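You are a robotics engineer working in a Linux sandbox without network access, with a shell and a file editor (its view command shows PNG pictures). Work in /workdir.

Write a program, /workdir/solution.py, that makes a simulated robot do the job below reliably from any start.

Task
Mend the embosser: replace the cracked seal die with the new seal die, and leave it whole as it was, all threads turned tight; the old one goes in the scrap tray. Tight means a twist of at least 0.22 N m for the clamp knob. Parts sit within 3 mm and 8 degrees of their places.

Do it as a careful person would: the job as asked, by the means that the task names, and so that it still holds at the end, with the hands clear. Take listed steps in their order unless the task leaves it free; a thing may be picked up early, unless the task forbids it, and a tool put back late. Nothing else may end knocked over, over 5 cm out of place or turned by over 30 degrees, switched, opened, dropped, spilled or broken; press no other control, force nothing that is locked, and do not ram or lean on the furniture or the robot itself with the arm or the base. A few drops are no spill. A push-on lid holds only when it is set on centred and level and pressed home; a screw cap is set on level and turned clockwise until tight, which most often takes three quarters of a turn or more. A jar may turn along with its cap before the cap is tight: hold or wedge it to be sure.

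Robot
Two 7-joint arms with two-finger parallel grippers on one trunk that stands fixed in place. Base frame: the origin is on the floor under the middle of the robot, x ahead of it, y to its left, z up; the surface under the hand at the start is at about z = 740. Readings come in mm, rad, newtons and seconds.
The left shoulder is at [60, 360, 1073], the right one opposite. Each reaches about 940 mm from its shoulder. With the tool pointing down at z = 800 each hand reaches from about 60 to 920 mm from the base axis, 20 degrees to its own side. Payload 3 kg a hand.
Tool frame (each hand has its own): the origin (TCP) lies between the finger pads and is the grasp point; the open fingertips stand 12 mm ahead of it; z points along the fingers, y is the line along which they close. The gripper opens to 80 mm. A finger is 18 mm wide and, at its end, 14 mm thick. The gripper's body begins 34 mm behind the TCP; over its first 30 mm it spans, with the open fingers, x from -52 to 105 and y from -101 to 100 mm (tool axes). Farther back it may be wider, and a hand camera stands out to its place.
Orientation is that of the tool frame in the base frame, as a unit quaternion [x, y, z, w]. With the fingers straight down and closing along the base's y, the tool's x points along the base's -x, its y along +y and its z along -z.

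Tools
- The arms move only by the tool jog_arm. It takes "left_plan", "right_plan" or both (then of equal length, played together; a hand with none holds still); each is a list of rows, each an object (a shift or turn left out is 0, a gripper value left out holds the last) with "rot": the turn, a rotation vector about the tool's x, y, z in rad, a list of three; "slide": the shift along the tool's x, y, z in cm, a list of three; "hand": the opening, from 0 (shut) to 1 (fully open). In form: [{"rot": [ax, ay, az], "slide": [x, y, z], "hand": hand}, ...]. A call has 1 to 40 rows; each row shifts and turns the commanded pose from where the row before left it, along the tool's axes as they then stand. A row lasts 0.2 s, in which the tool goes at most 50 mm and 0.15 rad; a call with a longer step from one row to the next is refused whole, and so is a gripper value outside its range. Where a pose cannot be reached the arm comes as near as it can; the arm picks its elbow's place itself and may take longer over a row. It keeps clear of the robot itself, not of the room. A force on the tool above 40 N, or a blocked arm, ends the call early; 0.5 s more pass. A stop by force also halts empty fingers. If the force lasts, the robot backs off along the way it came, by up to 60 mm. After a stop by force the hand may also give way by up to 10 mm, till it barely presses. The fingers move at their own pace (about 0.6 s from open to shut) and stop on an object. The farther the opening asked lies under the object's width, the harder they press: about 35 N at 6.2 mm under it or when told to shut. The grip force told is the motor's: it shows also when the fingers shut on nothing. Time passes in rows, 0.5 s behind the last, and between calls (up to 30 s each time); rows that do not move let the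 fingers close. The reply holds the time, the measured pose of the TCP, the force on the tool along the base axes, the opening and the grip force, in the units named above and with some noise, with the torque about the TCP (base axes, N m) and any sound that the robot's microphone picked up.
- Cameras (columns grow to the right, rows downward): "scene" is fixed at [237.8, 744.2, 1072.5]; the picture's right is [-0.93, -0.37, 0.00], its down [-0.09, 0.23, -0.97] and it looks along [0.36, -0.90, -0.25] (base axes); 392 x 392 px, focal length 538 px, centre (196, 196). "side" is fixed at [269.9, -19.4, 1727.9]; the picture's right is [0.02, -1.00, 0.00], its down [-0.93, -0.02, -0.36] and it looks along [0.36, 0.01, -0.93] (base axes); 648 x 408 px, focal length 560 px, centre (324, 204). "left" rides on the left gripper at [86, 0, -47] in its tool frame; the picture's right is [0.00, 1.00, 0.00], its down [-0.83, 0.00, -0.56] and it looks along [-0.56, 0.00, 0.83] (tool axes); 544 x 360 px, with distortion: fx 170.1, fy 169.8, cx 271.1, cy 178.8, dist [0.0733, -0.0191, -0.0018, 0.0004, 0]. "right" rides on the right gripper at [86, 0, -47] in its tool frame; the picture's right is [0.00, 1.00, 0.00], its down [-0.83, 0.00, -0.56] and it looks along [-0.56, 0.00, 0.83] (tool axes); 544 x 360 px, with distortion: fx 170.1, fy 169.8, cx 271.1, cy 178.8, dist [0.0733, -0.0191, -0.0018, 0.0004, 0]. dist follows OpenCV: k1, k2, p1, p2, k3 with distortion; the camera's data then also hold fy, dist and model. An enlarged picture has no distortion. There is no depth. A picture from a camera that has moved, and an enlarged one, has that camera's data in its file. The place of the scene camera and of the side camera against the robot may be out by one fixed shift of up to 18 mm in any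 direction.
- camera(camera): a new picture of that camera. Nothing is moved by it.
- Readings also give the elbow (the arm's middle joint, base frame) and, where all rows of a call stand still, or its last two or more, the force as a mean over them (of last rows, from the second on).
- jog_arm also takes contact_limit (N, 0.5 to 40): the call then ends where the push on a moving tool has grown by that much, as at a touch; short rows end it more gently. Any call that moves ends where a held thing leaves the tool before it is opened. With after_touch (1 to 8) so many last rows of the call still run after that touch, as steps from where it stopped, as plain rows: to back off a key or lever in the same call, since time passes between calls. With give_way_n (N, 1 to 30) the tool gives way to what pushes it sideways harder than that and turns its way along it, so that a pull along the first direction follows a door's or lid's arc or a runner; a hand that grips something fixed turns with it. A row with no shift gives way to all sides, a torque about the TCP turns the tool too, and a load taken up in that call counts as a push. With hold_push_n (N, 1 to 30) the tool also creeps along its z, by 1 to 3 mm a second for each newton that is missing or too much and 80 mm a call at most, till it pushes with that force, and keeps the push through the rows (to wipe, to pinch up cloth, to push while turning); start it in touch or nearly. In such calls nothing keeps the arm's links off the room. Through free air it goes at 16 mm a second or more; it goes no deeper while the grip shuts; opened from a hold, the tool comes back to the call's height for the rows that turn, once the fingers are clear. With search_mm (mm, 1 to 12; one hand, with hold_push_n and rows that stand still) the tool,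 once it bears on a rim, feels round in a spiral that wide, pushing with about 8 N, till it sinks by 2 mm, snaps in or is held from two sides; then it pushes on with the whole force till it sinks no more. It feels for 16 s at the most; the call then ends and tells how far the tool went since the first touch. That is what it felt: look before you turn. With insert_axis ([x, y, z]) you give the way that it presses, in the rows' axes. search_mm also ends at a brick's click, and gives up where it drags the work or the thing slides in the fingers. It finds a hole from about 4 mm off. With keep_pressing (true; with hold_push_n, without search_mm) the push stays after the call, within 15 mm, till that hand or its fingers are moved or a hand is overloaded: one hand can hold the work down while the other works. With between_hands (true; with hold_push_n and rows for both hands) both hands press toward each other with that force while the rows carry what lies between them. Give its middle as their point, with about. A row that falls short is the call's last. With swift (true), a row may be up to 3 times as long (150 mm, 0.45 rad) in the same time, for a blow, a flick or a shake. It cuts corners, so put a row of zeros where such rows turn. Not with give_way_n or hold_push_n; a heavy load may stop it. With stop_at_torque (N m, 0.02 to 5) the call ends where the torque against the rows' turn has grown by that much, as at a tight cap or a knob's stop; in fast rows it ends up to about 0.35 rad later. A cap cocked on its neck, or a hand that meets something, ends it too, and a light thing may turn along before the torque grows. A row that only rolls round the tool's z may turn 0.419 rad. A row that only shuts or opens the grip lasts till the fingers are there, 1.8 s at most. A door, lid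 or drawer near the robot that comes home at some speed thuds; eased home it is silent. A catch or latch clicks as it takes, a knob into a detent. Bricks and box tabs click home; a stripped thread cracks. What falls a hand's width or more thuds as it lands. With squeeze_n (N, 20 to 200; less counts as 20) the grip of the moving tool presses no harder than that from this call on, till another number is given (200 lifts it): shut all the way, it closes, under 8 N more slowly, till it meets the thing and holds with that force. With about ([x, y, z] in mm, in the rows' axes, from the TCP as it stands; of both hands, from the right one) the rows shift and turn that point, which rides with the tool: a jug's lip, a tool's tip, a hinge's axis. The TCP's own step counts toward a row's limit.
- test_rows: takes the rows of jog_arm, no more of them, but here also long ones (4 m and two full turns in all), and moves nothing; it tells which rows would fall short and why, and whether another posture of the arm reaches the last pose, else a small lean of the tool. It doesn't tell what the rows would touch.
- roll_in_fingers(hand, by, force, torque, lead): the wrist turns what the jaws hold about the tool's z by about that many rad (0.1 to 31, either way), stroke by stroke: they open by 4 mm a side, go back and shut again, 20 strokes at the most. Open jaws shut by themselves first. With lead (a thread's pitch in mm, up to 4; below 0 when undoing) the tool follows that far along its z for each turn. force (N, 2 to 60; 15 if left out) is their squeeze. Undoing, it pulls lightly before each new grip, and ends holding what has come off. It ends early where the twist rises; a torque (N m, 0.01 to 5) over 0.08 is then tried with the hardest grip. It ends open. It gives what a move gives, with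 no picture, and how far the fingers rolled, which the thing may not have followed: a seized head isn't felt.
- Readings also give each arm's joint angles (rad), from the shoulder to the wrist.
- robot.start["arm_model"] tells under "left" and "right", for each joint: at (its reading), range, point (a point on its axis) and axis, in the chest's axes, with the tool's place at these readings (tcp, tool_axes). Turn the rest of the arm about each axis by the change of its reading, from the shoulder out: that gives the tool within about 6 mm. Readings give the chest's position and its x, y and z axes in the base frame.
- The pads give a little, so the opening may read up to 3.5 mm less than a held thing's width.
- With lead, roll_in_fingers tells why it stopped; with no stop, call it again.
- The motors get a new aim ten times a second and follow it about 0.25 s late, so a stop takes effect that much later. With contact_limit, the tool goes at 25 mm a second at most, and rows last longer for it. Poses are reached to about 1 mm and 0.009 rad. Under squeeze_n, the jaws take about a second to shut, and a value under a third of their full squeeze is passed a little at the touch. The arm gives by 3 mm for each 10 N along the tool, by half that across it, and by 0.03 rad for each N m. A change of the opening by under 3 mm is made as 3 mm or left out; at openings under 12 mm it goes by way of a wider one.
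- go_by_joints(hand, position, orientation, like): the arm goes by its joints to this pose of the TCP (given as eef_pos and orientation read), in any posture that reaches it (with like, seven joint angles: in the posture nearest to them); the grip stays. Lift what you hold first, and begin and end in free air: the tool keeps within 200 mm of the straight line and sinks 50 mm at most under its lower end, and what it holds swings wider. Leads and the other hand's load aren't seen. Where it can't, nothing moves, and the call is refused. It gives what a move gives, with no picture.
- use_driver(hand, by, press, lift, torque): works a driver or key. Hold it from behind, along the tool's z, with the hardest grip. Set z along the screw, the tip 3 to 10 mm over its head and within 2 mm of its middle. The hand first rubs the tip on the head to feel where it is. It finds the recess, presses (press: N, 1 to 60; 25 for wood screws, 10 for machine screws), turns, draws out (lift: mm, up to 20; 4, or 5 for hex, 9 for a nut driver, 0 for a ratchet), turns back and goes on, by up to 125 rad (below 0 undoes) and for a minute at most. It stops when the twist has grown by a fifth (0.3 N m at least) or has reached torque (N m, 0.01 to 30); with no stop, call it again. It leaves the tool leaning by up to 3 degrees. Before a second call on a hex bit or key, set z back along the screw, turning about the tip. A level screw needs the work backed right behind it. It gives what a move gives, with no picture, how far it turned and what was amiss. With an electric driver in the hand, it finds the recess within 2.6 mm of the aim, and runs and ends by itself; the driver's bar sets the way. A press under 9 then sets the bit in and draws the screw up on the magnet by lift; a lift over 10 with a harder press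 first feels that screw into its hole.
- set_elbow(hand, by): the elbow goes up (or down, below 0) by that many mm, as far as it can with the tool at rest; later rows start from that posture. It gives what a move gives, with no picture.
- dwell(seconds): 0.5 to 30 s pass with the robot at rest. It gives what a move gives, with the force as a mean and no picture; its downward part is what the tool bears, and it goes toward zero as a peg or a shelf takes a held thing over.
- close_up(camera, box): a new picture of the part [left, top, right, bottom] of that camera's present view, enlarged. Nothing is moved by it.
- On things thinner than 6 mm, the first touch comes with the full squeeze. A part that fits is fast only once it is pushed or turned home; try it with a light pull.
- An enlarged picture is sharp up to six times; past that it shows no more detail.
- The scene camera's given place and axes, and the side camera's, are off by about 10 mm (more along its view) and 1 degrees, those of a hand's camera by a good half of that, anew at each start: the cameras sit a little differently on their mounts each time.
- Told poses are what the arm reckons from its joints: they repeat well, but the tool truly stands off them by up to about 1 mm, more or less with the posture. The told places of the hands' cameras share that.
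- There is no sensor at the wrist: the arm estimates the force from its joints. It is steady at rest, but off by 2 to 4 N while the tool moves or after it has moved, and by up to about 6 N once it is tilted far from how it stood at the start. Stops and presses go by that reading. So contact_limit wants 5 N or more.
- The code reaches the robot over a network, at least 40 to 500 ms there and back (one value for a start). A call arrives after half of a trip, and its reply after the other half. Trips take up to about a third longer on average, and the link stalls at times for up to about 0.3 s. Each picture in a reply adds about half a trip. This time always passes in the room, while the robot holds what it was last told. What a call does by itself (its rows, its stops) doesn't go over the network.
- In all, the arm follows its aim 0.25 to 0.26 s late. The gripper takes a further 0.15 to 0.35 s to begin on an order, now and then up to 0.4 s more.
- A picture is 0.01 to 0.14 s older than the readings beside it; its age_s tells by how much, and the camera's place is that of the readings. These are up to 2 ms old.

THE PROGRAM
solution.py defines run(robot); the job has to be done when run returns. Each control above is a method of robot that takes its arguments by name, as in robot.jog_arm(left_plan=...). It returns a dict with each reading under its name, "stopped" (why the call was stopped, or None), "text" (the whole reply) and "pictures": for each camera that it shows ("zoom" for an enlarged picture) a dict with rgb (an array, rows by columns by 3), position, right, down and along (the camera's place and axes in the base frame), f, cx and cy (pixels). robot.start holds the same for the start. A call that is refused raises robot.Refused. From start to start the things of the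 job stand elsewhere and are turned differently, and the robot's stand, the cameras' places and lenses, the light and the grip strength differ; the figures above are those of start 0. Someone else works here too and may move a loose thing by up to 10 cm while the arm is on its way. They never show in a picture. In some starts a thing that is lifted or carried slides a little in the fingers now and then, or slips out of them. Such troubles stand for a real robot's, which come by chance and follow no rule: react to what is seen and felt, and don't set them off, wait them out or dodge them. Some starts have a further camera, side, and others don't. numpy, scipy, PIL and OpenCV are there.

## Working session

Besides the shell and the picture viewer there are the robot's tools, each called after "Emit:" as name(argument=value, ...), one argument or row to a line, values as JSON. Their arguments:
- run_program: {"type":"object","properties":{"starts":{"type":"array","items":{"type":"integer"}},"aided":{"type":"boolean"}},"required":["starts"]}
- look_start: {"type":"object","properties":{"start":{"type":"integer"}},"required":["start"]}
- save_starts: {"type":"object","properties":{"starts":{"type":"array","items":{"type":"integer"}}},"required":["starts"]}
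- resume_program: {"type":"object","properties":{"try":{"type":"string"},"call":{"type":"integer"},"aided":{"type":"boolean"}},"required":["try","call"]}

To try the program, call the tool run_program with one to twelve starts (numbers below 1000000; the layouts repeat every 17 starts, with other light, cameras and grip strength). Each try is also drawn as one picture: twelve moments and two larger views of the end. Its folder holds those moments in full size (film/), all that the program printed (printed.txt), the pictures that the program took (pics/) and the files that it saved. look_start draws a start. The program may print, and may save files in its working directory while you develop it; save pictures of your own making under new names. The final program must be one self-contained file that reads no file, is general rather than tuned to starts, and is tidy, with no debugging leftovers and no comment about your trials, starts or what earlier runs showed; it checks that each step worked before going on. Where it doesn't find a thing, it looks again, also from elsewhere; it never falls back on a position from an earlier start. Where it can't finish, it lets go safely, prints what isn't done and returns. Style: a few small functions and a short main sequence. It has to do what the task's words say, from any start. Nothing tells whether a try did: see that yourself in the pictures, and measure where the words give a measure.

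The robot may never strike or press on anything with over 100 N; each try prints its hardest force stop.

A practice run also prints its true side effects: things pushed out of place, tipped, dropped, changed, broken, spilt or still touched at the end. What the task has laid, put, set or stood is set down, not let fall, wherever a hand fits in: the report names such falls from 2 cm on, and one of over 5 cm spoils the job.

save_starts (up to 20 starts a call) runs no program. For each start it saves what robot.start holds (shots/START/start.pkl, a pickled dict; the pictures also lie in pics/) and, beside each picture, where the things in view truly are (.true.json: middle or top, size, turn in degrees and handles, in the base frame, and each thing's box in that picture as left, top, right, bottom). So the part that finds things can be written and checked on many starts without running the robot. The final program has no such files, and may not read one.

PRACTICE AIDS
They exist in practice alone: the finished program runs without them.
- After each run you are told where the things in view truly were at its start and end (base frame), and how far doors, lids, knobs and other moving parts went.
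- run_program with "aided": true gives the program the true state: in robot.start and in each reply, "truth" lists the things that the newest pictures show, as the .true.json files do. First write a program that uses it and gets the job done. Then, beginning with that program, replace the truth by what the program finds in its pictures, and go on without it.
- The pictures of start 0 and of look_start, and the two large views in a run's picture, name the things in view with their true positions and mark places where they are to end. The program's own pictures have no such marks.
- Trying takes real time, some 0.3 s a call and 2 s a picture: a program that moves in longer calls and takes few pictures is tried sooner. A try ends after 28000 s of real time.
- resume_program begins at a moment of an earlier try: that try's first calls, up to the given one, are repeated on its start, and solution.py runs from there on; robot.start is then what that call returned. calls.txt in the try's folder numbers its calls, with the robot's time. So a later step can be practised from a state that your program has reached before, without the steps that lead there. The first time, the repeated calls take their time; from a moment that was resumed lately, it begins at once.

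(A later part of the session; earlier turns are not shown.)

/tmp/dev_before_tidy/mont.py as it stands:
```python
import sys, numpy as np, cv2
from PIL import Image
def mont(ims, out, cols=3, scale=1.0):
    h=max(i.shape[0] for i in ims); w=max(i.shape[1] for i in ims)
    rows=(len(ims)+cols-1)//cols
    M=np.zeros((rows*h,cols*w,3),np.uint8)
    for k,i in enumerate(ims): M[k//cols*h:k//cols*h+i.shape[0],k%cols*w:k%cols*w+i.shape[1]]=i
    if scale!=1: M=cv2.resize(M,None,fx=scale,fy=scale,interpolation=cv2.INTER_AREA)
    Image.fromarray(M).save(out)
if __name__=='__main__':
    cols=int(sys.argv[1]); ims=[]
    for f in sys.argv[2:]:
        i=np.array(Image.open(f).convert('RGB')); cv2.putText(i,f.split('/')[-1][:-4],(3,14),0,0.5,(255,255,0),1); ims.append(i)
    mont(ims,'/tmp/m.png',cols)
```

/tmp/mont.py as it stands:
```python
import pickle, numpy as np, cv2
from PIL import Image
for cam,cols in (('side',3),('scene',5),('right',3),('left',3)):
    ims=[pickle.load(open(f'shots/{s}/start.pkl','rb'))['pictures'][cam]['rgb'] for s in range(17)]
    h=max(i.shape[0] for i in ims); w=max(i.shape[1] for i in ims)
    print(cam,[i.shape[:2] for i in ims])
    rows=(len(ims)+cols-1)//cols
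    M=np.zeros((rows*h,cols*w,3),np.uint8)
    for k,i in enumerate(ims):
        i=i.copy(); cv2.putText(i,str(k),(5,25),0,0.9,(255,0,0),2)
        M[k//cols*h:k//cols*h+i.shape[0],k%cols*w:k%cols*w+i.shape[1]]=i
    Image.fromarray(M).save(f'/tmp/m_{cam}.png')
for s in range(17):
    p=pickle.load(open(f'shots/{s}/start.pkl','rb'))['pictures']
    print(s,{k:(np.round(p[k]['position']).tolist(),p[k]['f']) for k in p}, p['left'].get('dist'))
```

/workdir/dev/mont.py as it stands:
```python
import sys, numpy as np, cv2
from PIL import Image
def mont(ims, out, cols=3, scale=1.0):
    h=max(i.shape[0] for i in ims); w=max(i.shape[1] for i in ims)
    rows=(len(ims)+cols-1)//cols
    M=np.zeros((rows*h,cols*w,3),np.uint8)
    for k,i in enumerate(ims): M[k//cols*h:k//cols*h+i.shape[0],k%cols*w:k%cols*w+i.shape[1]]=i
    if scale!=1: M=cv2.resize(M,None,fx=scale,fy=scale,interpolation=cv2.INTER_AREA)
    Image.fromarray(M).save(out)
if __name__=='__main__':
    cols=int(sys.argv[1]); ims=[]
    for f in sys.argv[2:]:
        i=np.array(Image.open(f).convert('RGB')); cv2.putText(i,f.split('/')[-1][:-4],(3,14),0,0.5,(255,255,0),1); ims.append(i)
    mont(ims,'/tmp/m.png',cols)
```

View /workdir/runs/043_start145/film.png

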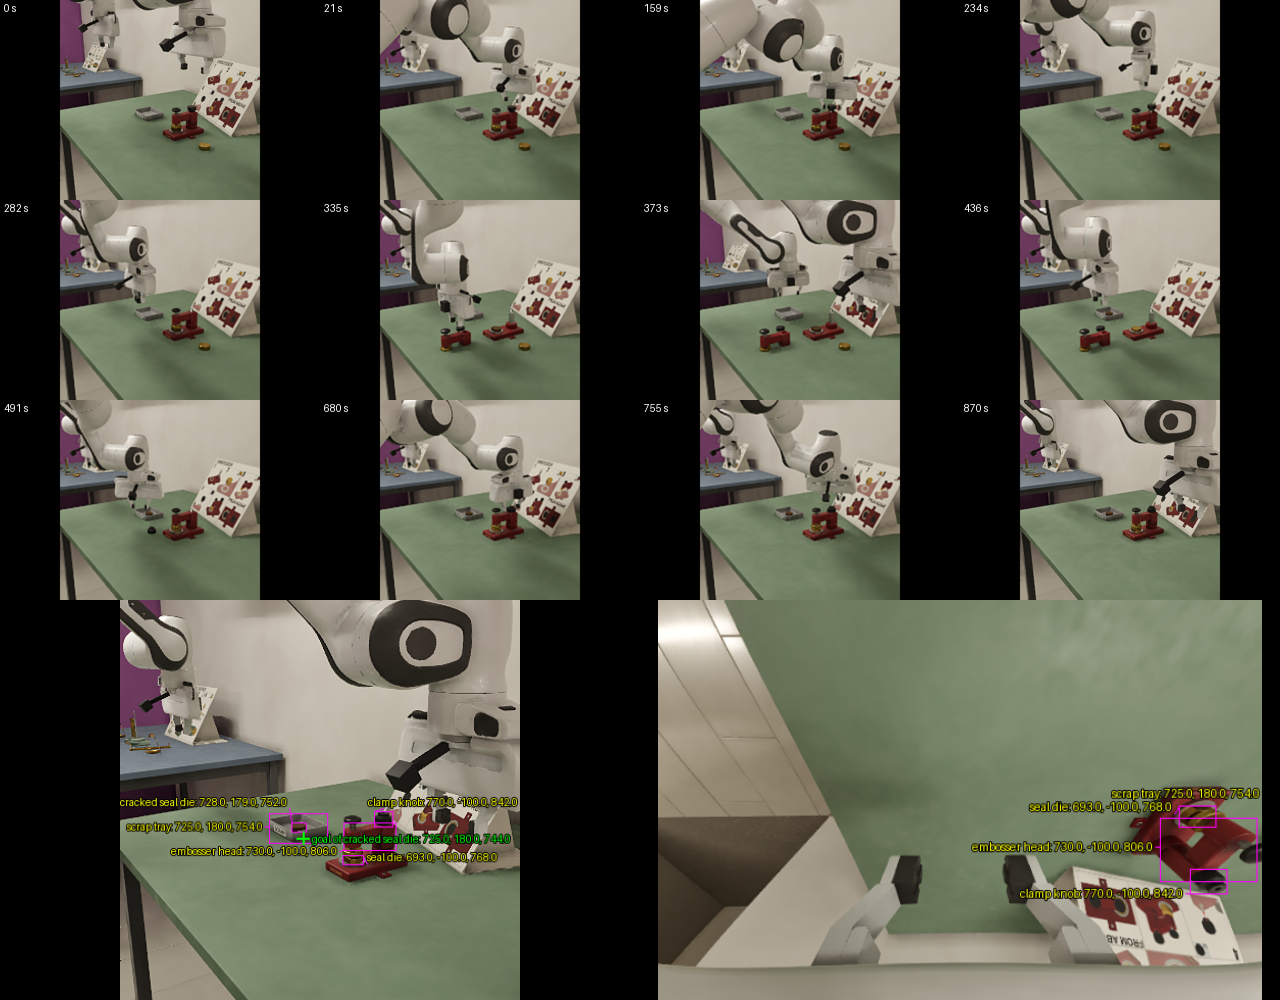

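```bash
cd /workdir && awk '{printf "%s:%s:%s  ", $1,$2,$4} NR%8==0{print ""}' runs/043_start145/calls.txt; echo; ls runs/043_start145/pics | grep png | tr '\n' ' '; echo; ls dev; cat dev/build.sh; cat dev/pj.py; cat dev/lg.sh
```

```text
1:0.1:camera  2:0.8:camera  3:3.6:jog_arm  4:6.0:jog_arm  5:6.1:camera  6:6.9:close_up  7:9.3:jog_arm  8:9.3:close_up  
9:12.2:jog_arm  10:12.2:close_up  11:15.1:jog_arm  12:15.1:close_up  13:17.1:jog_arm  14:21.3:jog_arm  15:22.1:jog_arm  16:24.2:jog_arm  
17:95.1:roll_in_fingers  18:159.3:roll_in_fingers  19:207.0:roll_in_fingers  20:208.3:jog_arm  21:209.7:jog_arm  22:210.3:jog_arm  23:211.5:jog_arm  24:212.3:jog_arm  
25:213.8:jog_arm  26:213.8:camera  27:221.4:jog_arm  28:221.5:close_up  29:225.3:jog_arm  30:225.4:close_up  31:229.4:jog_arm  32:229.4:close_up  
33:233.8:jog_arm  34:235.8:jog_arm  35:235.8:close_up  36:236.6:jog_arm  37:238.8:jog_arm  38:262.1:roll_in_fingers  39:272.0:roll_in_fingers  40:273.3:jog_arm  
41:274.7:jog_arm  42:275.6:jog_arm  43:281.9:jog_arm  44:283.5:jog_arm  45:283.6:close_up  46:284.6:jog_arm  47:285.8:jog_arm  48:286.8:jog_arm  
49:288.3:jog_arm  50:288.4:close_up  51:289.6:jog_arm  52:290.6:jog_arm  53:295.8:jog_arm  54:296.6:jog_arm  55:297.7:jog_arm  56:299.9:jog_arm  
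57:301.1:jog_arm  58:304.2:jog_arm  59:305.1:jog_arm  60:307.6:jog_arm  61:309.3:jog_arm  62:310.5:jog_arm  63:312.1:jog_arm  64:313.1:jog_arm  
65:313.1:camera  66:316.9:jog_arm  67:316.9:close_up  68:320.8:jog_arm  69:320.8:close_up  70:324.7:jog_arm  71:324.9:close_up  72:328.2:jog_arm  
73:334.6:jog_arm  74:334.7:close_up  75:335.9:jog_arm  76:338.1:jog_arm  77:339.2:jog_arm  78:340.6:jog_arm  79:341.4:jog_arm  80:341.5:close_up  
81:342.6:jog_arm  82:343.9:jog_arm  83:344.9:jog_arm  84:346.5:jog_arm  85:346.5:close_up  86:348.9:jog_arm  87:354.0:jog_arm  88:360.2:jog_arm  
89:360.2:camera  90:360.3:close_up  91:366.4:jog_arm  92:366.4:close_up  93:369.3:jog_arm  94:369.3:close_up  95:370.8:jog_arm  96:370.8:close_up  
97:373.5:jog_arm  98:373.5:camera  99:373.9:close_up  100:375.3:jog_arm  101:378.7:jog_arm  102:379.6:jog_arm  103:381.7:jog_arm  104:383.2:jog_arm  
105:384.6:jog_arm  106:385.4:jog_arm  107:388.4:jog_arm  108:389.1:jog_arm  109:389.2:close_up  110:389.3:close_up  111:390.7:jog_arm  112:393.4:jog_arm  
113:394.6:jog_arm  114:396.1:jog_arm  115:396.2:close_up  116:396.3:close_up  117:398.7:jog_arm  118:401.4:jog_arm  119:402.3:set_elbow  120:404.8:jog_arm  
121:405.1:camera  122:405.2:close_up  123:406.7:jog_arm  124:412.7:jog_arm  125:413.4:jog_arm  126:413.5:close_up  127:414.3:jog_arm  128:416.5:jog_arm  
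129:418.2:jog_arm  130:419.5:jog_arm  131:420.5:jog_arm  132:426.5:jog_arm  133:427.2:jog_arm  134:427.3:close_up  135:428.9:jog_arm  136:430.9:jog_arm  
137:432.1:jog_arm  138:433.7:jog_arm  139:433.7:close_up  140:435.6:jog_arm  141:435.6:camera  142:436.1:close_up  143:437.4:jog_arm  144:442.6:jog_arm  
145:442.6:close_up  146:443.9:jog_arm  147:446.0:jog_arm  148:447.2:jog_arm  149:448.6:jog_arm  150:449.6:jog_arm  151:452.1:jog_arm  152:452.2:close_up  
153:453.3:jog_arm  154:455.9:jog_arm  155:466.6:jog_arm  156:467.4:jog_arm  157:469.4:jog_arm  158:471.0:jog_arm  159:471.0:close_up  160:473.2:set_elbow  
161:474.1:jog_arm  162:475.8:jog_arm  163:476.6:jog_arm  164:476.6:camera  165:476.8:close_up  166:477.9:jog_arm  167:481.9:jog_arm  168:482.6:jog_arm  
169:482.7:close_up  170:483.7:jog_arm  171:485.8:jog_arm  172:487.5:jog_arm  173:488.9:jog_arm  174:490.2:jog_arm  175:491.4:jog_arm  176:492.6:jog_arm  
177:493.4:jog_arm  178:493.4:camera  179:501.0:jog_arm  180:501.1:camera  181:506.2:jog_arm  182:506.2:close_up  183:510.1:jog_arm  184:510.1:close_up  
185:513.8:jog_arm  186:513.8:close_up  187:517.2:jog_arm  188:523.5:jog_arm  189:524.3:jog_arm  190:524.4:close_up  191:525.2:jog_arm  192:527.6:jog_arm  
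193:529.1:jog_arm  194:530.5:jog_arm  195:532.3:jog_arm  196:538.1:jog_arm  197:538.9:jog_arm  198:538.9:close_up  199:540.0:jog_arm  200:541.7:jog_arm  
201:542.7:jog_arm  202:543.6:jog_arm  203:613.0:roll_in_fingers  204:679.7:roll_in_fingers  205:714.6:roll_in_fingers  206:716.2:jog_arm  207:716.2:close_up  208:717.2:jog_arm  
209:718.4:jog_arm  210:718.4:camera  211:724.2:jog_arm  212:724.2:close_up  213:728.0:jog_arm  214:728.1:close_up  215:731.7:jog_arm  216:731.8:close_up  
217:738.1:jog_arm  218:743.2:jog_arm  219:743.3:close_up  220:744.1:jog_arm  221:746.2:jog_arm  222:747.9:jog_arm  223:749.4:jog_arm  224:750.3:set_elbow  
225:751.2:jog_arm  226:752.5:jog_arm  227:753.8:jog_arm  228:755.0:jog_arm  229:756.4:jog_arm  230:756.4:camera  231:762.3:jog_arm  232:762.4:close_up  
233:766.3:jog_arm  234:766.4:close_up  235:767.8:jog_arm  236:767.8:close_up  237:773.5:jog_arm  238:777.9:jog_arm  239:778.0:close_up  240:778.8:jog_arm  
241:781.0:jog_arm  242:782.6:jog_arm  243:784.0:jog_arm  244:784.9:set_elbow  245:785.7:jog_arm  246:786.8:jog_arm  247:788.8:jog_arm  248:789.8:jog_arm  
249:791.0:jog_arm  250:791.0:camera  251:794.5:jog_arm  252:794.5:close_up  253:798.4:jog_arm  254:798.5:close_up  255:801.3:jog_arm  256:801.4:close_up  
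257:807.2:jog_arm  258:810.2:jog_arm  259:810.3:close_up  260:811.2:jog_arm  261:813.4:jog_arm  262:815.2:jog_arm  263:816.6:jog_arm  264:817.7:set_elbow  
265:818.6:jog_arm  266:819.8:jog_arm  267:821.2:jog_arm  268:822.6:jog_arm  269:823.3:jog_arm  270:826.9:jog_arm  271:827.0:camera  272:834.3:jog_arm  
273:834.4:close_up  274:835.2:jog_arm  275:835.3:close_up  276:838.9:jog_arm  277:839.0:close_up  278:844.8:jog_arm  279:850.4:jog_arm  280:850.4:close_up  
281:851.2:jog_arm  282:853.4:jog_arm  283:855.0:jog_arm  284:856.4:jog_arm  285:857.3:set_elbow  286:858.1:jog_arm  287:859.5:jog_arm  288:860.6:jog_arm  
289:861.9:jog_arm  290:863.1:jog_arm  291:865.0:jog_arm  292:870.2:jog_arm  
000_left.png 000_right.png 000_scene.png 000_side.png 001_left.png 002_right.png 006_right.png 007_zoom.png 009_zoom.png 012_zoom.png 014_zoom.png 032_right.png 035_zoom.png 037_zoom.png 039_zoom.png 043_zoom.png 055_zoom.png 060_zoom.png 076_right.png 079_zoom.png 081_zoom.png 083_zoom.png 087_zoom.png 093_zoom.png 098_zoom.png 103_left.png 104_zoom.png 106_zoom.png 108_zoom.png 110_zoom.png 113_left.png 114_zoom.png 124_zoom.png 125_zoom.png 131_zoom.png 132_zoom.png 137_right.png 138_zoom.png 142_zoom.png 151_zoom.png 156_zoom.png 158_right.png 159_zoom.png 163_zoom.png 170_zoom.png 178_zoom.png 183_right.png 184_zoom.png 188_zoom.png 198_right.png 200_right.png 202_zoom.png 204_zoom.png 206_zoom.png 211_zoom.png 219_zoom.png 231_zoom.png 234_right.png 236_zoom.png 238_zoom.png 240_zoom.png 243_zoom.png 255_right.png 257_zoom.png 259_zoom.png 261_zoom.png 264_zoom.png 275_right.png 277_zoom.png 280_zoom.png 282_zoom.png 285_zoom.png 297_right.png 299_zoom.png 301_zoom.png 303_zoom.png 307_zoom.png 
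a_geom.py
b_vision.py
build.sh
c_move.py
clean.py
col.py
d_task.py
dims.py
dims2.py
e1.py
e2.py
e3.py
e4.py
e5.py
e6.py
e7.py
e8.py
ev.sh
feat.py
final_034.py
final_041.py
final_042.py
ld.py
lg.sh
lib0.py
mont.py
pj.py
sub.py
t_cal.py
t_cal0.py
t_exam.py
t_fall.py
t_fall2.py
t_glare.py
t_hand.py
t_load.py
t_load2.py
t_ov.py
t_pink.py
t_plan.py
t_plan2.py
t_spot.py
t_survey.py
t_tone.py
v1
y_drop.py
y_stud.py
z_dev.py
cd /workdir; cat dev/a_geom.py dev/b_vision.py dev/c_move.py dev/d_task.py > dev/clean.py
if [ "$1" = clean ]; then cp dev/clean.py solution.py; else cat dev/clean.py dev/z_dev.py $1 > solution.py; fi
python3 -m py_compile solution.py; date
# replay helpers for the pictures of an unaided (clean) try
import sys; sys.path.insert(0,'/workdir/dev')
from t_spot import *
import json, warnings; warnings.simplefilter('ignore')
from PIL import Image
CAM=rigid([86,0,-47],Rotation.from_matrix(np.array([[0,1,0],[-0.8289,0,-0.5593],[-0.5593,0,0.8289]]).T))
def pic(run,n,opening=80):
    f=[f for f in glob.glob(f'/workdir/runs/{run}/pics/{n:03d}_*.json') if 'true' not in f][0]
    s=json.load(open(f)); s['rgb']=np.array(Image.open(f[:-4]+'png').convert('RGB'))
    s.update(mount=np.zeros(6),opening=opening,run=run,n=n,hand='right'); s['tool']=View(s,s['mount']).told@inv(CAM)
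    return s
def blank():
    class R: start={}
    return Cell(R())
# usage: lg.sh run start from to  (call numbers)
f=$(ls -d /workdir/runs/$(printf %03d $1)_start$2)/log.txt
awk -v a=${3:-0} -v b=${4:-9999} '/^[0-9]+ /{n=$1} n>=a&&n<=b' $f | grep -v '^  File\|^    [a-z~]\|^     *[~^]' | sed -e "s/'contact_limit'/cl/; s/ jog_//; s/ (right hand)//; s/ (left hand)//; s/n row .*: the force on the tool changed by as much as was asked/TOUCH/; s/hand out of reach, approached as far as the arm can/OOR/; s/, / /g; s/  */ /g" | cut -c1-${5:-220}
```

```bash
cd /workdir && P=runs/043_start145/pics && python3 dev/mont.py 3 $P/219_zoom.png $P/231_zoom.png $P/234_right.png $P/236_zoom.png $P/238_zoom.png $P/240_zoom.png $P/243_zoom.png $P/257_zoom.png $P/259_zoom.png; cat dev/t_spot.py | head -60; cat dev/t_ov.py | head -40; cat dev/z_dev.py; cat dev/y_stud.py
```

```text
import sys; sys.path.insert(0,'/workdir/dev')
from ld import *
import clean as C, re
_r=C.recognise; last=[0]
def rec(*a):
    r=_r(*a); last[0]=r[0][0] if r else 0; return r
C.recognise=rec
def cell_of(s):
    class R: start={}
    c=Cell(R()); c.hand=s['hand']; c.base=s['base']; c.fitted=set(s['fitted']); c.loose=dict(s['loose']); return c
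def view_of(s):
    fingers = [(np.array(list(product(*box.T))), BLACK) for box in gripper(s['opening'])[:4]]
    return View(s,s['mount'],placed(fingers,s['tool']))
if __name__=='__main__':
  res={}
  for f in sorted(glob.glob('/workdir/runs/03[258]_*/shots.pkl')):
    m=re.search(r'/0(\d+)_start(\d+)',f); S,d=load(m[1]+'_'+m[2])
    for n,s in S.items():
        if 'dist' not in s or s['base'] is None or s['fallen'] or (s['run']=='21_11' and n>60) or n<13: continue
        v=view_of(s)
        for name in s['loose']:
            t=s['truth'].get(TN[name])
            if t is None or t['n']!=n or t.get('tilt',0)>5 or name not in ('knob','old die','head','new die'): continue
            P=true(s,name); px=v.pixels(apply(P,RIMS[name]))
            if (px<5).any() or (px>[539,230]).any() or norm(P[:2,3]-s['loose'][name][:2,3])>30: continue
            c=cell_of(s); g=spot(c,v,name,P[:2,3],200)
            e=norm(g[0][:2,3]-P[:2,3]) if g else -1
            res.setdefault(name,[]).append((round(last[0],2),round(e),s['run'],n))
  for k,v in res.items():
    print(k,len(v),'low',sorted(v)[:8],'\n   far',sorted(v,key=lambda x:-x[1])[:6])
from dims2 import *
ims=[]
for a in sys.argv[1:]:
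    run,n=a.split(':'); S,_=load(run); s=S[int(n)]; nme=s['held'][0]; e=s['tool']@s['held'][1]
    M=pickle.load(open('/tmp/M.pkl','rb')); v=View(s,M[run,s['hand']],fingers(s))
    p,seen=fit([v],SHAPES[nme],e,[2,0.5,2,0.005,0.03,0.05],reaches=(6,4,3,2,1.5,1.5))
    ims.append(overlay(s,v,placed(SHAPES[nme],p),1.5))
mont(ims,'/tmp/m.png',3)


# ================= development wrapper (not part of the final program)
import warnings as _w; _w.simplefilter("ignore")
import pickle as _pk, traceback as _tb, time as _tm, json as _js
_TN={'base':'embosser head','head':'embosser head','knob':'clamp knob','old die':'cracked seal die','new die':'seal die','tray':'scrap tray'}
class _Proxy:
    def __init__(s,r):
        s._r=r; s.start=r.start; s.Refused=r.Refused; s.n=0; s.truth={}; s.shots=[]; s.last=dict(r.start); s.note(r.start); s.f=open('log.txt','w'); s.base0=None
    def note(s,r):
        for t in r.get('truth',[]) or []:
            if 'centre' in t: s.truth[t['name']]=dict(t,n=s.n)
    def log(s,*a): print(*a,file=s.f,flush=True)
    def __getattr__(s,name):
        def f(**kw):
            s.n+=1; r=getattr(s._r,name)(**kw); s.note(r); s.last.update(r)
            h=kw.get('hand') or kw.get('camera') or ('left' if 'left_plan' in kw else 'right')
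            if name in('camera','close_up'):
                p=dict(list(r['pictures'].values())[0]); p['rgb']=cv2.imencode('.png',p['rgb'],[cv2.IMWRITE_PNG_COMPRESSION,3])[1]
                st=[x.name for x in _tb.extract_stack()]
                p.update(n=s.n,hand=h,truth=dict(s.truth),tool=_C.tool(),opening=_C.opening(),mount=_C.mounts[h].copy(),stack=st[-7:-1],held=_C.held and (_C.held.name,_C.held.inside,_C.held.grip.width),fitted=set(_C.fitted),fallen=set(_C.fallen),loose=dict(_C.loose),base=_C.base); s.shots.append(p)
                s.log(s.n,name,h,'<',st[-4],st[-5])
            else:
                o={k:v for k,v in kw.items() if not k.endswith('_plan') and k!='hand'}
                pl=kw.get(h+'_plan'); ex=[l[:140] for l in r['text'].split('\n') if not l.startswith(('left_','right_','chest','time_s','stops so')) and 'joints allow' not in l and l!=r['stopped'] and not l.startswith('stopped')]
                R=Rotation.from_quat(r[h+'_orientation']).as_matrix()
                s.log(s.n,name[:4],'t%.0f'%r['time_s'],h[0],len(pl) if pl else '',o or '',r[h+'_eef_pos'],'yaw %.0f'%np.degrees(np.arctan2(-R[0,1],R[1,1])),'F',r[h+'_contact_force'],'Mz',r[h+'_moment'][2],'op',r[h+'_opening'],r[h+'_grip_force'],'q',*['%.1f'%r[h+'_joint angles'][i] for i in (0,1,2,6)],(r['stopped'] or '').split(';')[0][-75:],ex or '')
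            return r
        return f
def _true(name):
    t=_P.truth.get(_TN[name])
    if name=='base': t=_P.base0
    if t is None: return None
    a=np.radians(t['yaw']+90); p=frame(*t['centre'],a)
    return p@frame(-2.5 if 'die' in name else 0,0,{'base':-66,'head':-26,'knob':-12,'tray':-14}.get(name,-8),np.pi/8 if name=='knob' else 0)
def _err(name,pose):
    t=_true(name)
    e=Rotation.from_matrix(pose[:3,:3]).as_euler('ZYX',degrees=True)
    s='%s at %s ypr %s'%(name,np.round(pose[:3,3],1),np.round(e,1))
    if t is None: return s
    per={'knob':8,'tray':2}.get(name,1); T=_P.truth[_TN[name]] if name!='base' else {}
    if (T.get('tilt') or 0)>8 or lean(pose)>0.15:
        return s+' MID %s lean %.0f TRUE %s yaw %s tilt %s (n%s)'%(np.round(middle(apply(pose,RIMS[name])),1),np.degrees(lean(pose)),T.get('centre'),T.get('yaw'),T.get('tilt'),T.get('n'))
    return s+' ERR %s %.1f'%(np.round(pose[:3,3]-t[:3,3],1),np.degrees(wrap(per*(heading(pose)-heading(t)))/per))
def _wrap(fn,after):
    f=globals()[fn]
    def g(*a,**k):
        t=_tm.process_time(); r=f(*a,**k); after(r,_tm.process_time()-t,*a,**k); return r
    globals()[fn]=g
_seen=[]
_last=[None]
_wrap('fit',lambda r,t,*a,**k:_seen.append(round(float(r[0]),2)))
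_wrap('best_fit',lambda r,t,*a,**k:_last.__setitem__(0,r[1]))
_wrap('recognise',lambda r,t,*a,**k:_seen.append(round(float(r[0][0]),2) if r else 0))
def _pop():
    s=list(_seen); _seen.clear(); return s if len(s)<10 else sorted(s)[::-1][:8]+['of %d'%len(s)]
_wrap('spot',lambda r,t,c,v,n,*a,**k:_P.log('   spot',n,len(r),_pop(),_err(n,c.pose(n)) if r else '','%.1fs'%t))
_wrap('measure',lambda r,t,c,n,*a,**k:_P.log('   measure',bool(r),_pop(),_err(n,c.pose(n)),'%.1fs'%t))
_wrap('examine',lambda r,t,c,n,*a,**k:_P.log('   examine',bool(r),_pop(),_err(n,c.pose(n)),'%.1fs'%t))
_wrap('engraving',lambda r,t,*a,**k:_P.log('   engraving %.3f'%r))
_wrap('in_tray',lambda r,t,*a,**k:_P.log('   in_tray',r))
_wrap('calibrate',lambda r,t,c:_P.log('   calibrate',c.hand,_pop(),_err('base',c.base),np.round(c.mounts[c.hand][:3],1),np.round(np.degrees(c.mounts[c.hand][3:]),2),'%.1fs'%t))
_wrap('route',lambda r,t,c,n,w,h:_P.log('   route',n,w,'->',r[0],r[1],'grip w%.0f'%r[2].width,'grasp yaw %.0f lean %.0f'%(np.degrees(heading(r[3])),180-np.degrees(lean(r[3]))),'goal',np.round(r[4][:3,3]),'yaw %.0f lean %.0f'%(np.degrees(heading(r[4])),np.degrees(lean(r[4]))),'%.1fs'%t))
_il=inspect_load
def inspect_load(c):
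    e=c.tool()@c.held.inside; _il(c); _P.log('   load',_pop(),'EXPECT',_err(c.held.name,e),'\n        FIT',_err(c.held.name,_last[0]))
_wrap('seated',lambda r,t,c,n:_P.log('   seated',r,_pop(),_err(n,_last[0]),'off',np.round(apart(c.pose(n),_last[0]),2)))
_Cell=Cell
def Cell(robot):
    global _C
    _C=_Cell(robot); return _C
_run=run; _print=print
def print(*a,**k):
    _print(*a,**k)
    if 'file' not in k: _P.log('>>>',*a)
def run(robot):
    global _P
    _P=_Proxy(robot); _P.base0=_P.truth.get('embosser head')
    try: globals().get('_test',_run)(_P)
    except Exception: _P.log(_tb.format_exc()); _print(_tb.format_exc()[-600:])
    finally: _pk.dump(dict(shots=_P.shots,bare=_C.bare,base0=_P.base0),open('shots.pkl','wb'))

# ---- practice only: lets the knob fall back on its stud, to exercise the recovery
_put=put; _once=[0]
def put(cell,name,where):
    if name=='knob' and not _once[0]:
        _once[0]=1
        held,cell.held=cell.held,None; pose=cell.tool()@held.inside
        cell.move(raised(cell.tool(),-16),8)
        cell.grip(46)
        cell.lose(name,raised(pose,-max(0,hovering(apply(pose,RIMS[name]),cell.solids()))))
        raise Mishap('test drop on the stud')
    return _put(cell,name,where)
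STEPS=STEPS[:1]
```

View /tmp/m.png

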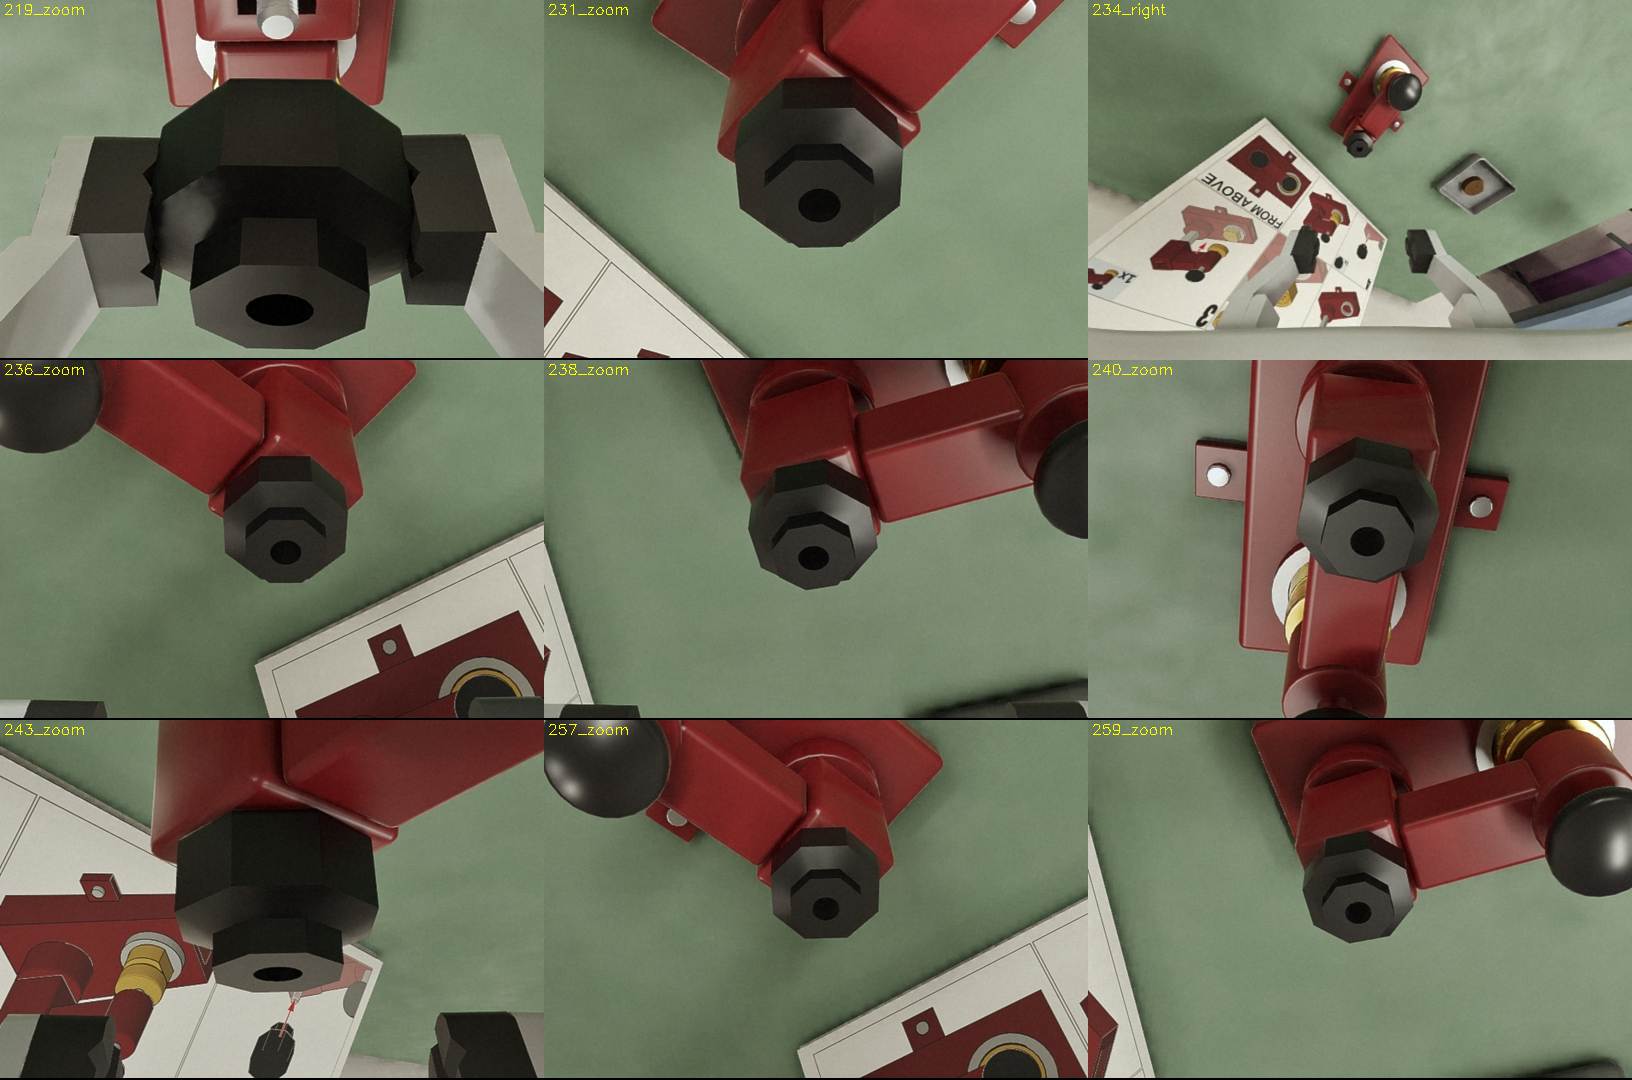

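```bash
cd /workdir && P=runs/043_start145/pics && python3 dev/mont.py 3 $P/188_zoom.png $P/198_right.png $P/200_right.png $P/202_zoom.png $P/204_zoom.png $P/206_zoom.png $P/211_zoom.png $P/035_zoom.png $P/055_zoom.png; cat dev/t_exam.py; cat dev/ld.py; cat dev/y_drop.py
```

```text
import sys; sys.path.insert(0,'/workdir/dev')
from t_spot import *
def desc(name,p): return '%s lean %3.0f'%(np.round(middle(apply(p,RIMS[name])),1),np.degrees(lean(p)))
for run in sys.argv[1:]:
    S,_=load(run); ns=sorted(S)
    for i,n in enumerate(ns):
        s=S[n]
        if 'dist' not in s or not s.get('fallen') or 'calibrate' in s['stack']: continue
        name=sorted(s['fallen'])[0]; c=cell_of(s); c.fallen={name}; t0=time.time()
        g=spot(c,view_of(s),name,middle(c.points(name))[:2],400); T=s['truth'].get(TN[name],{})
        line='%s:%d %s spot %.2f %s n%d %.0fs TRUE %s tilt %s n%s'%(run,n,name,last[0],desc(name,c.loose[name]) if g else '',len(g),time.time()-t0,T.get('centre'),T.get('tilt'),T.get('n'))
        ex=[S[m] for m in ns[i+1:i+4] if 'examine' in S[m]['stack']]
        if g and len(ex)==3 and norm(middle(c.points(name))-middle(apply(ex[0]['loose'][name],RIMS[name])))<40:
            others=c.solids(without=name); it=iter(ex)
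            def look(points,screen):
                v=view_of(next(it)); v.screen+=list(screen); return v
            c.look=look; c.tool=lambda:s['tool']; C.visit=lambda *a:None
            _f=C.fit; fits=[]
            C.fit=lambda *a:(fits.append(_f(*a)),fits[-1])[1]
            ok=examine(c,name,g); C.fit=_f
            by={}
            for sc,p in fits:
                k=int(round(np.degrees(lean(p))/30)*30); v=(round(float(sc),2),round(float(hovering(apply(p,RIMS[name]),others)),1)); by[k]=max(by.get(k,(0,0)),v)
            line+='\n      examine %s %s %s'%(ok,desc(name,c.loose[name]),by)
        print(line,flush=True)
import pickle,sys,time,glob
sys.path.insert(0,'/workdir/dev')
from clean import *
from mont import mont
TN={'base':'embosser head','head':'embosser head','knob':'clamp knob','old die':'cracked seal die','new die':'seal die','tray':'scrap tray'}
def load(run):
    run,_,st=str(run).partition('_')
    f=glob.glob(f'/workdir/runs/{int(run):03d}_start{st or "*"}/shots.pkl')[0]
    d=pickle.load(open(f,'rb'))
    for s in d['shots']: s['rgb']=cv2.imdecode(s['rgb'],1); s['base0']=d['base0']; s['run']=run+'_'+st
    return {s['n']:s for s in d['shots']},d
def true(s,name):
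    t=s['truth'].get(TN[name])
    if name=='base': t=s['base0']
    if t is None: return None
    p=frame(*t['centre'],np.radians(t['yaw']+90))
    return p@frame(-2.5 if 'die' in name else 0,0,{'base':-66,'head':-26,'knob':-12,'tray':-14}.get(name,-8),np.pi/8 if name=='knob' else 0)
def undist(s):
    rgb=s['rgb']; f=s['f']
    if 'dist' in s:
        lens = np.array([[f, 0, s["cx"]], [0, s["fy"], s["cy"]], [0, 0, 1]]); plain = np.array([[f, 0, s["cx"]], [0, f, s["cy"]], [0, 0, 1]])
        rgb=cv2.remap(rgb,*cv2.initUndistortRectifyMap(lens,np.array(s["dist"],float),None,plain,rgb.shape[1::-1],cv2.CV_32FC1),cv2.INTER_LINEAR)
    return rgb.copy()
def overlay(s,v,shape,reach=None,k=1):
    im=cv2.resize(undist(s),None,fx=k,fy=k,interpolation=cv2.INTER_CUBIC)
    pts,nm,_=outline(v,shape)
    for p in v.pixels(pts): cv2.circle(im,tuple(np.int32(np.round(((p+.5)*k-.5)*16))),16,(0,255,255),-1,shift=4)
    if reach:
        _,_,px,seen=edges(v,shape,reach)
        for p in px[seen]: cv2.circle(im,tuple(np.int32(np.round(((p+.5)*k-.5)*16))),16,(255,0,255),-1,shift=4)
    cv2.putText(im,f"{s['run']}:{s['n']}",(3,14),0,0.5,(255,255,0),1)
    return im
def assembly(fitted): return SHAPES["base"] + [solid for name in sorted(fitted) for solid in placed(SHAPES[name], HOME[name])]
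if __name__=='__main__':
    S,_=load(sys.argv[1]); ims=[]
    for n in sys.argv[2:]:
        i=S[int(n)]['rgb'].copy(); cv2.putText(i,n,(3,14),0,0.5,(255,255,0),1); ims.append(i)
    mont(ims,'/tmp/m.png',3)

# ---- practice only: lets parts fall, to exercise the recovery
_PLAN=[('knob','table'),('head','table'),('old die','tray'),('new die','embosser'),('head','embosser'),('knob','embosser')]
_N=3; _TILT=0.35
_put=put; _rng=[None]; _DROPS=set()
def put(cell,name,where):
    if _rng[0] is None:
        _rng[0]=np.random.default_rng(int(cell.robot.start['pictures']['left']['rgb'].sum())%100000+1)
        _DROPS.update(_PLAN[i] for i in _rng[0].choice(6,_N,replace=False))
    r=_rng[0]
    if (name,where) in _DROPS:
        _DROPS.discard((name,where))
        place,_,grip,grasp,goal=route(cell,name,where,[cell.hand])
        a,b=cell.tool(),goal@grasp
        t=r.choice([0,1,r.uniform(0,0.3),r.uniform(0.7,1),r.uniform(0,1)])
        p=cell.way(a,b,2); p=p[int(t*(len(p)-1))]
        load=apply(cell.held.inside,RIMS[name]); boxes=np.r_[gripper(cell.opening()+14),[[load.min(0),load.max(0)]]]
        p=raised(p,10)
        while gap(p,boxes,cell.obstacles())<8: p=raised(p,5)
        p=raised(p,r.uniform(0,25))
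        cell.travel(p)
        q=raised(p,5)@frame(tilt=r.uniform(-_TILT,_TILT*0.4),roll=r.uniform(-0.3,0.3)*_TILT)
        if strain(cell.hand,q)<np.inf and gap(q,boxes,cell.obstacles())>5 and bottom(q,boxes)>TABLE_Z+5: cell.move(q)
        held,cell.held=cell.held,None; pose=cell.tool()@held.inside
        cell.grip(grip.width+14)
        cell.loose[name]=raised(pose,-max(0,hovering(apply(pose,RIMS[name]),cell.solids()))); cell.fallen.add(name)
        _P.log('!!!!! TEST DROP',name,where,'t %.2f'%t,np.round(pose[:3,3]),'lean %.0f'%np.degrees(lean(pose)))
        cell.move(raised(p,25))
        raise Mishap(f'test drop of the {name} on the way to the {where}')
    return _put(cell,name,where)
```

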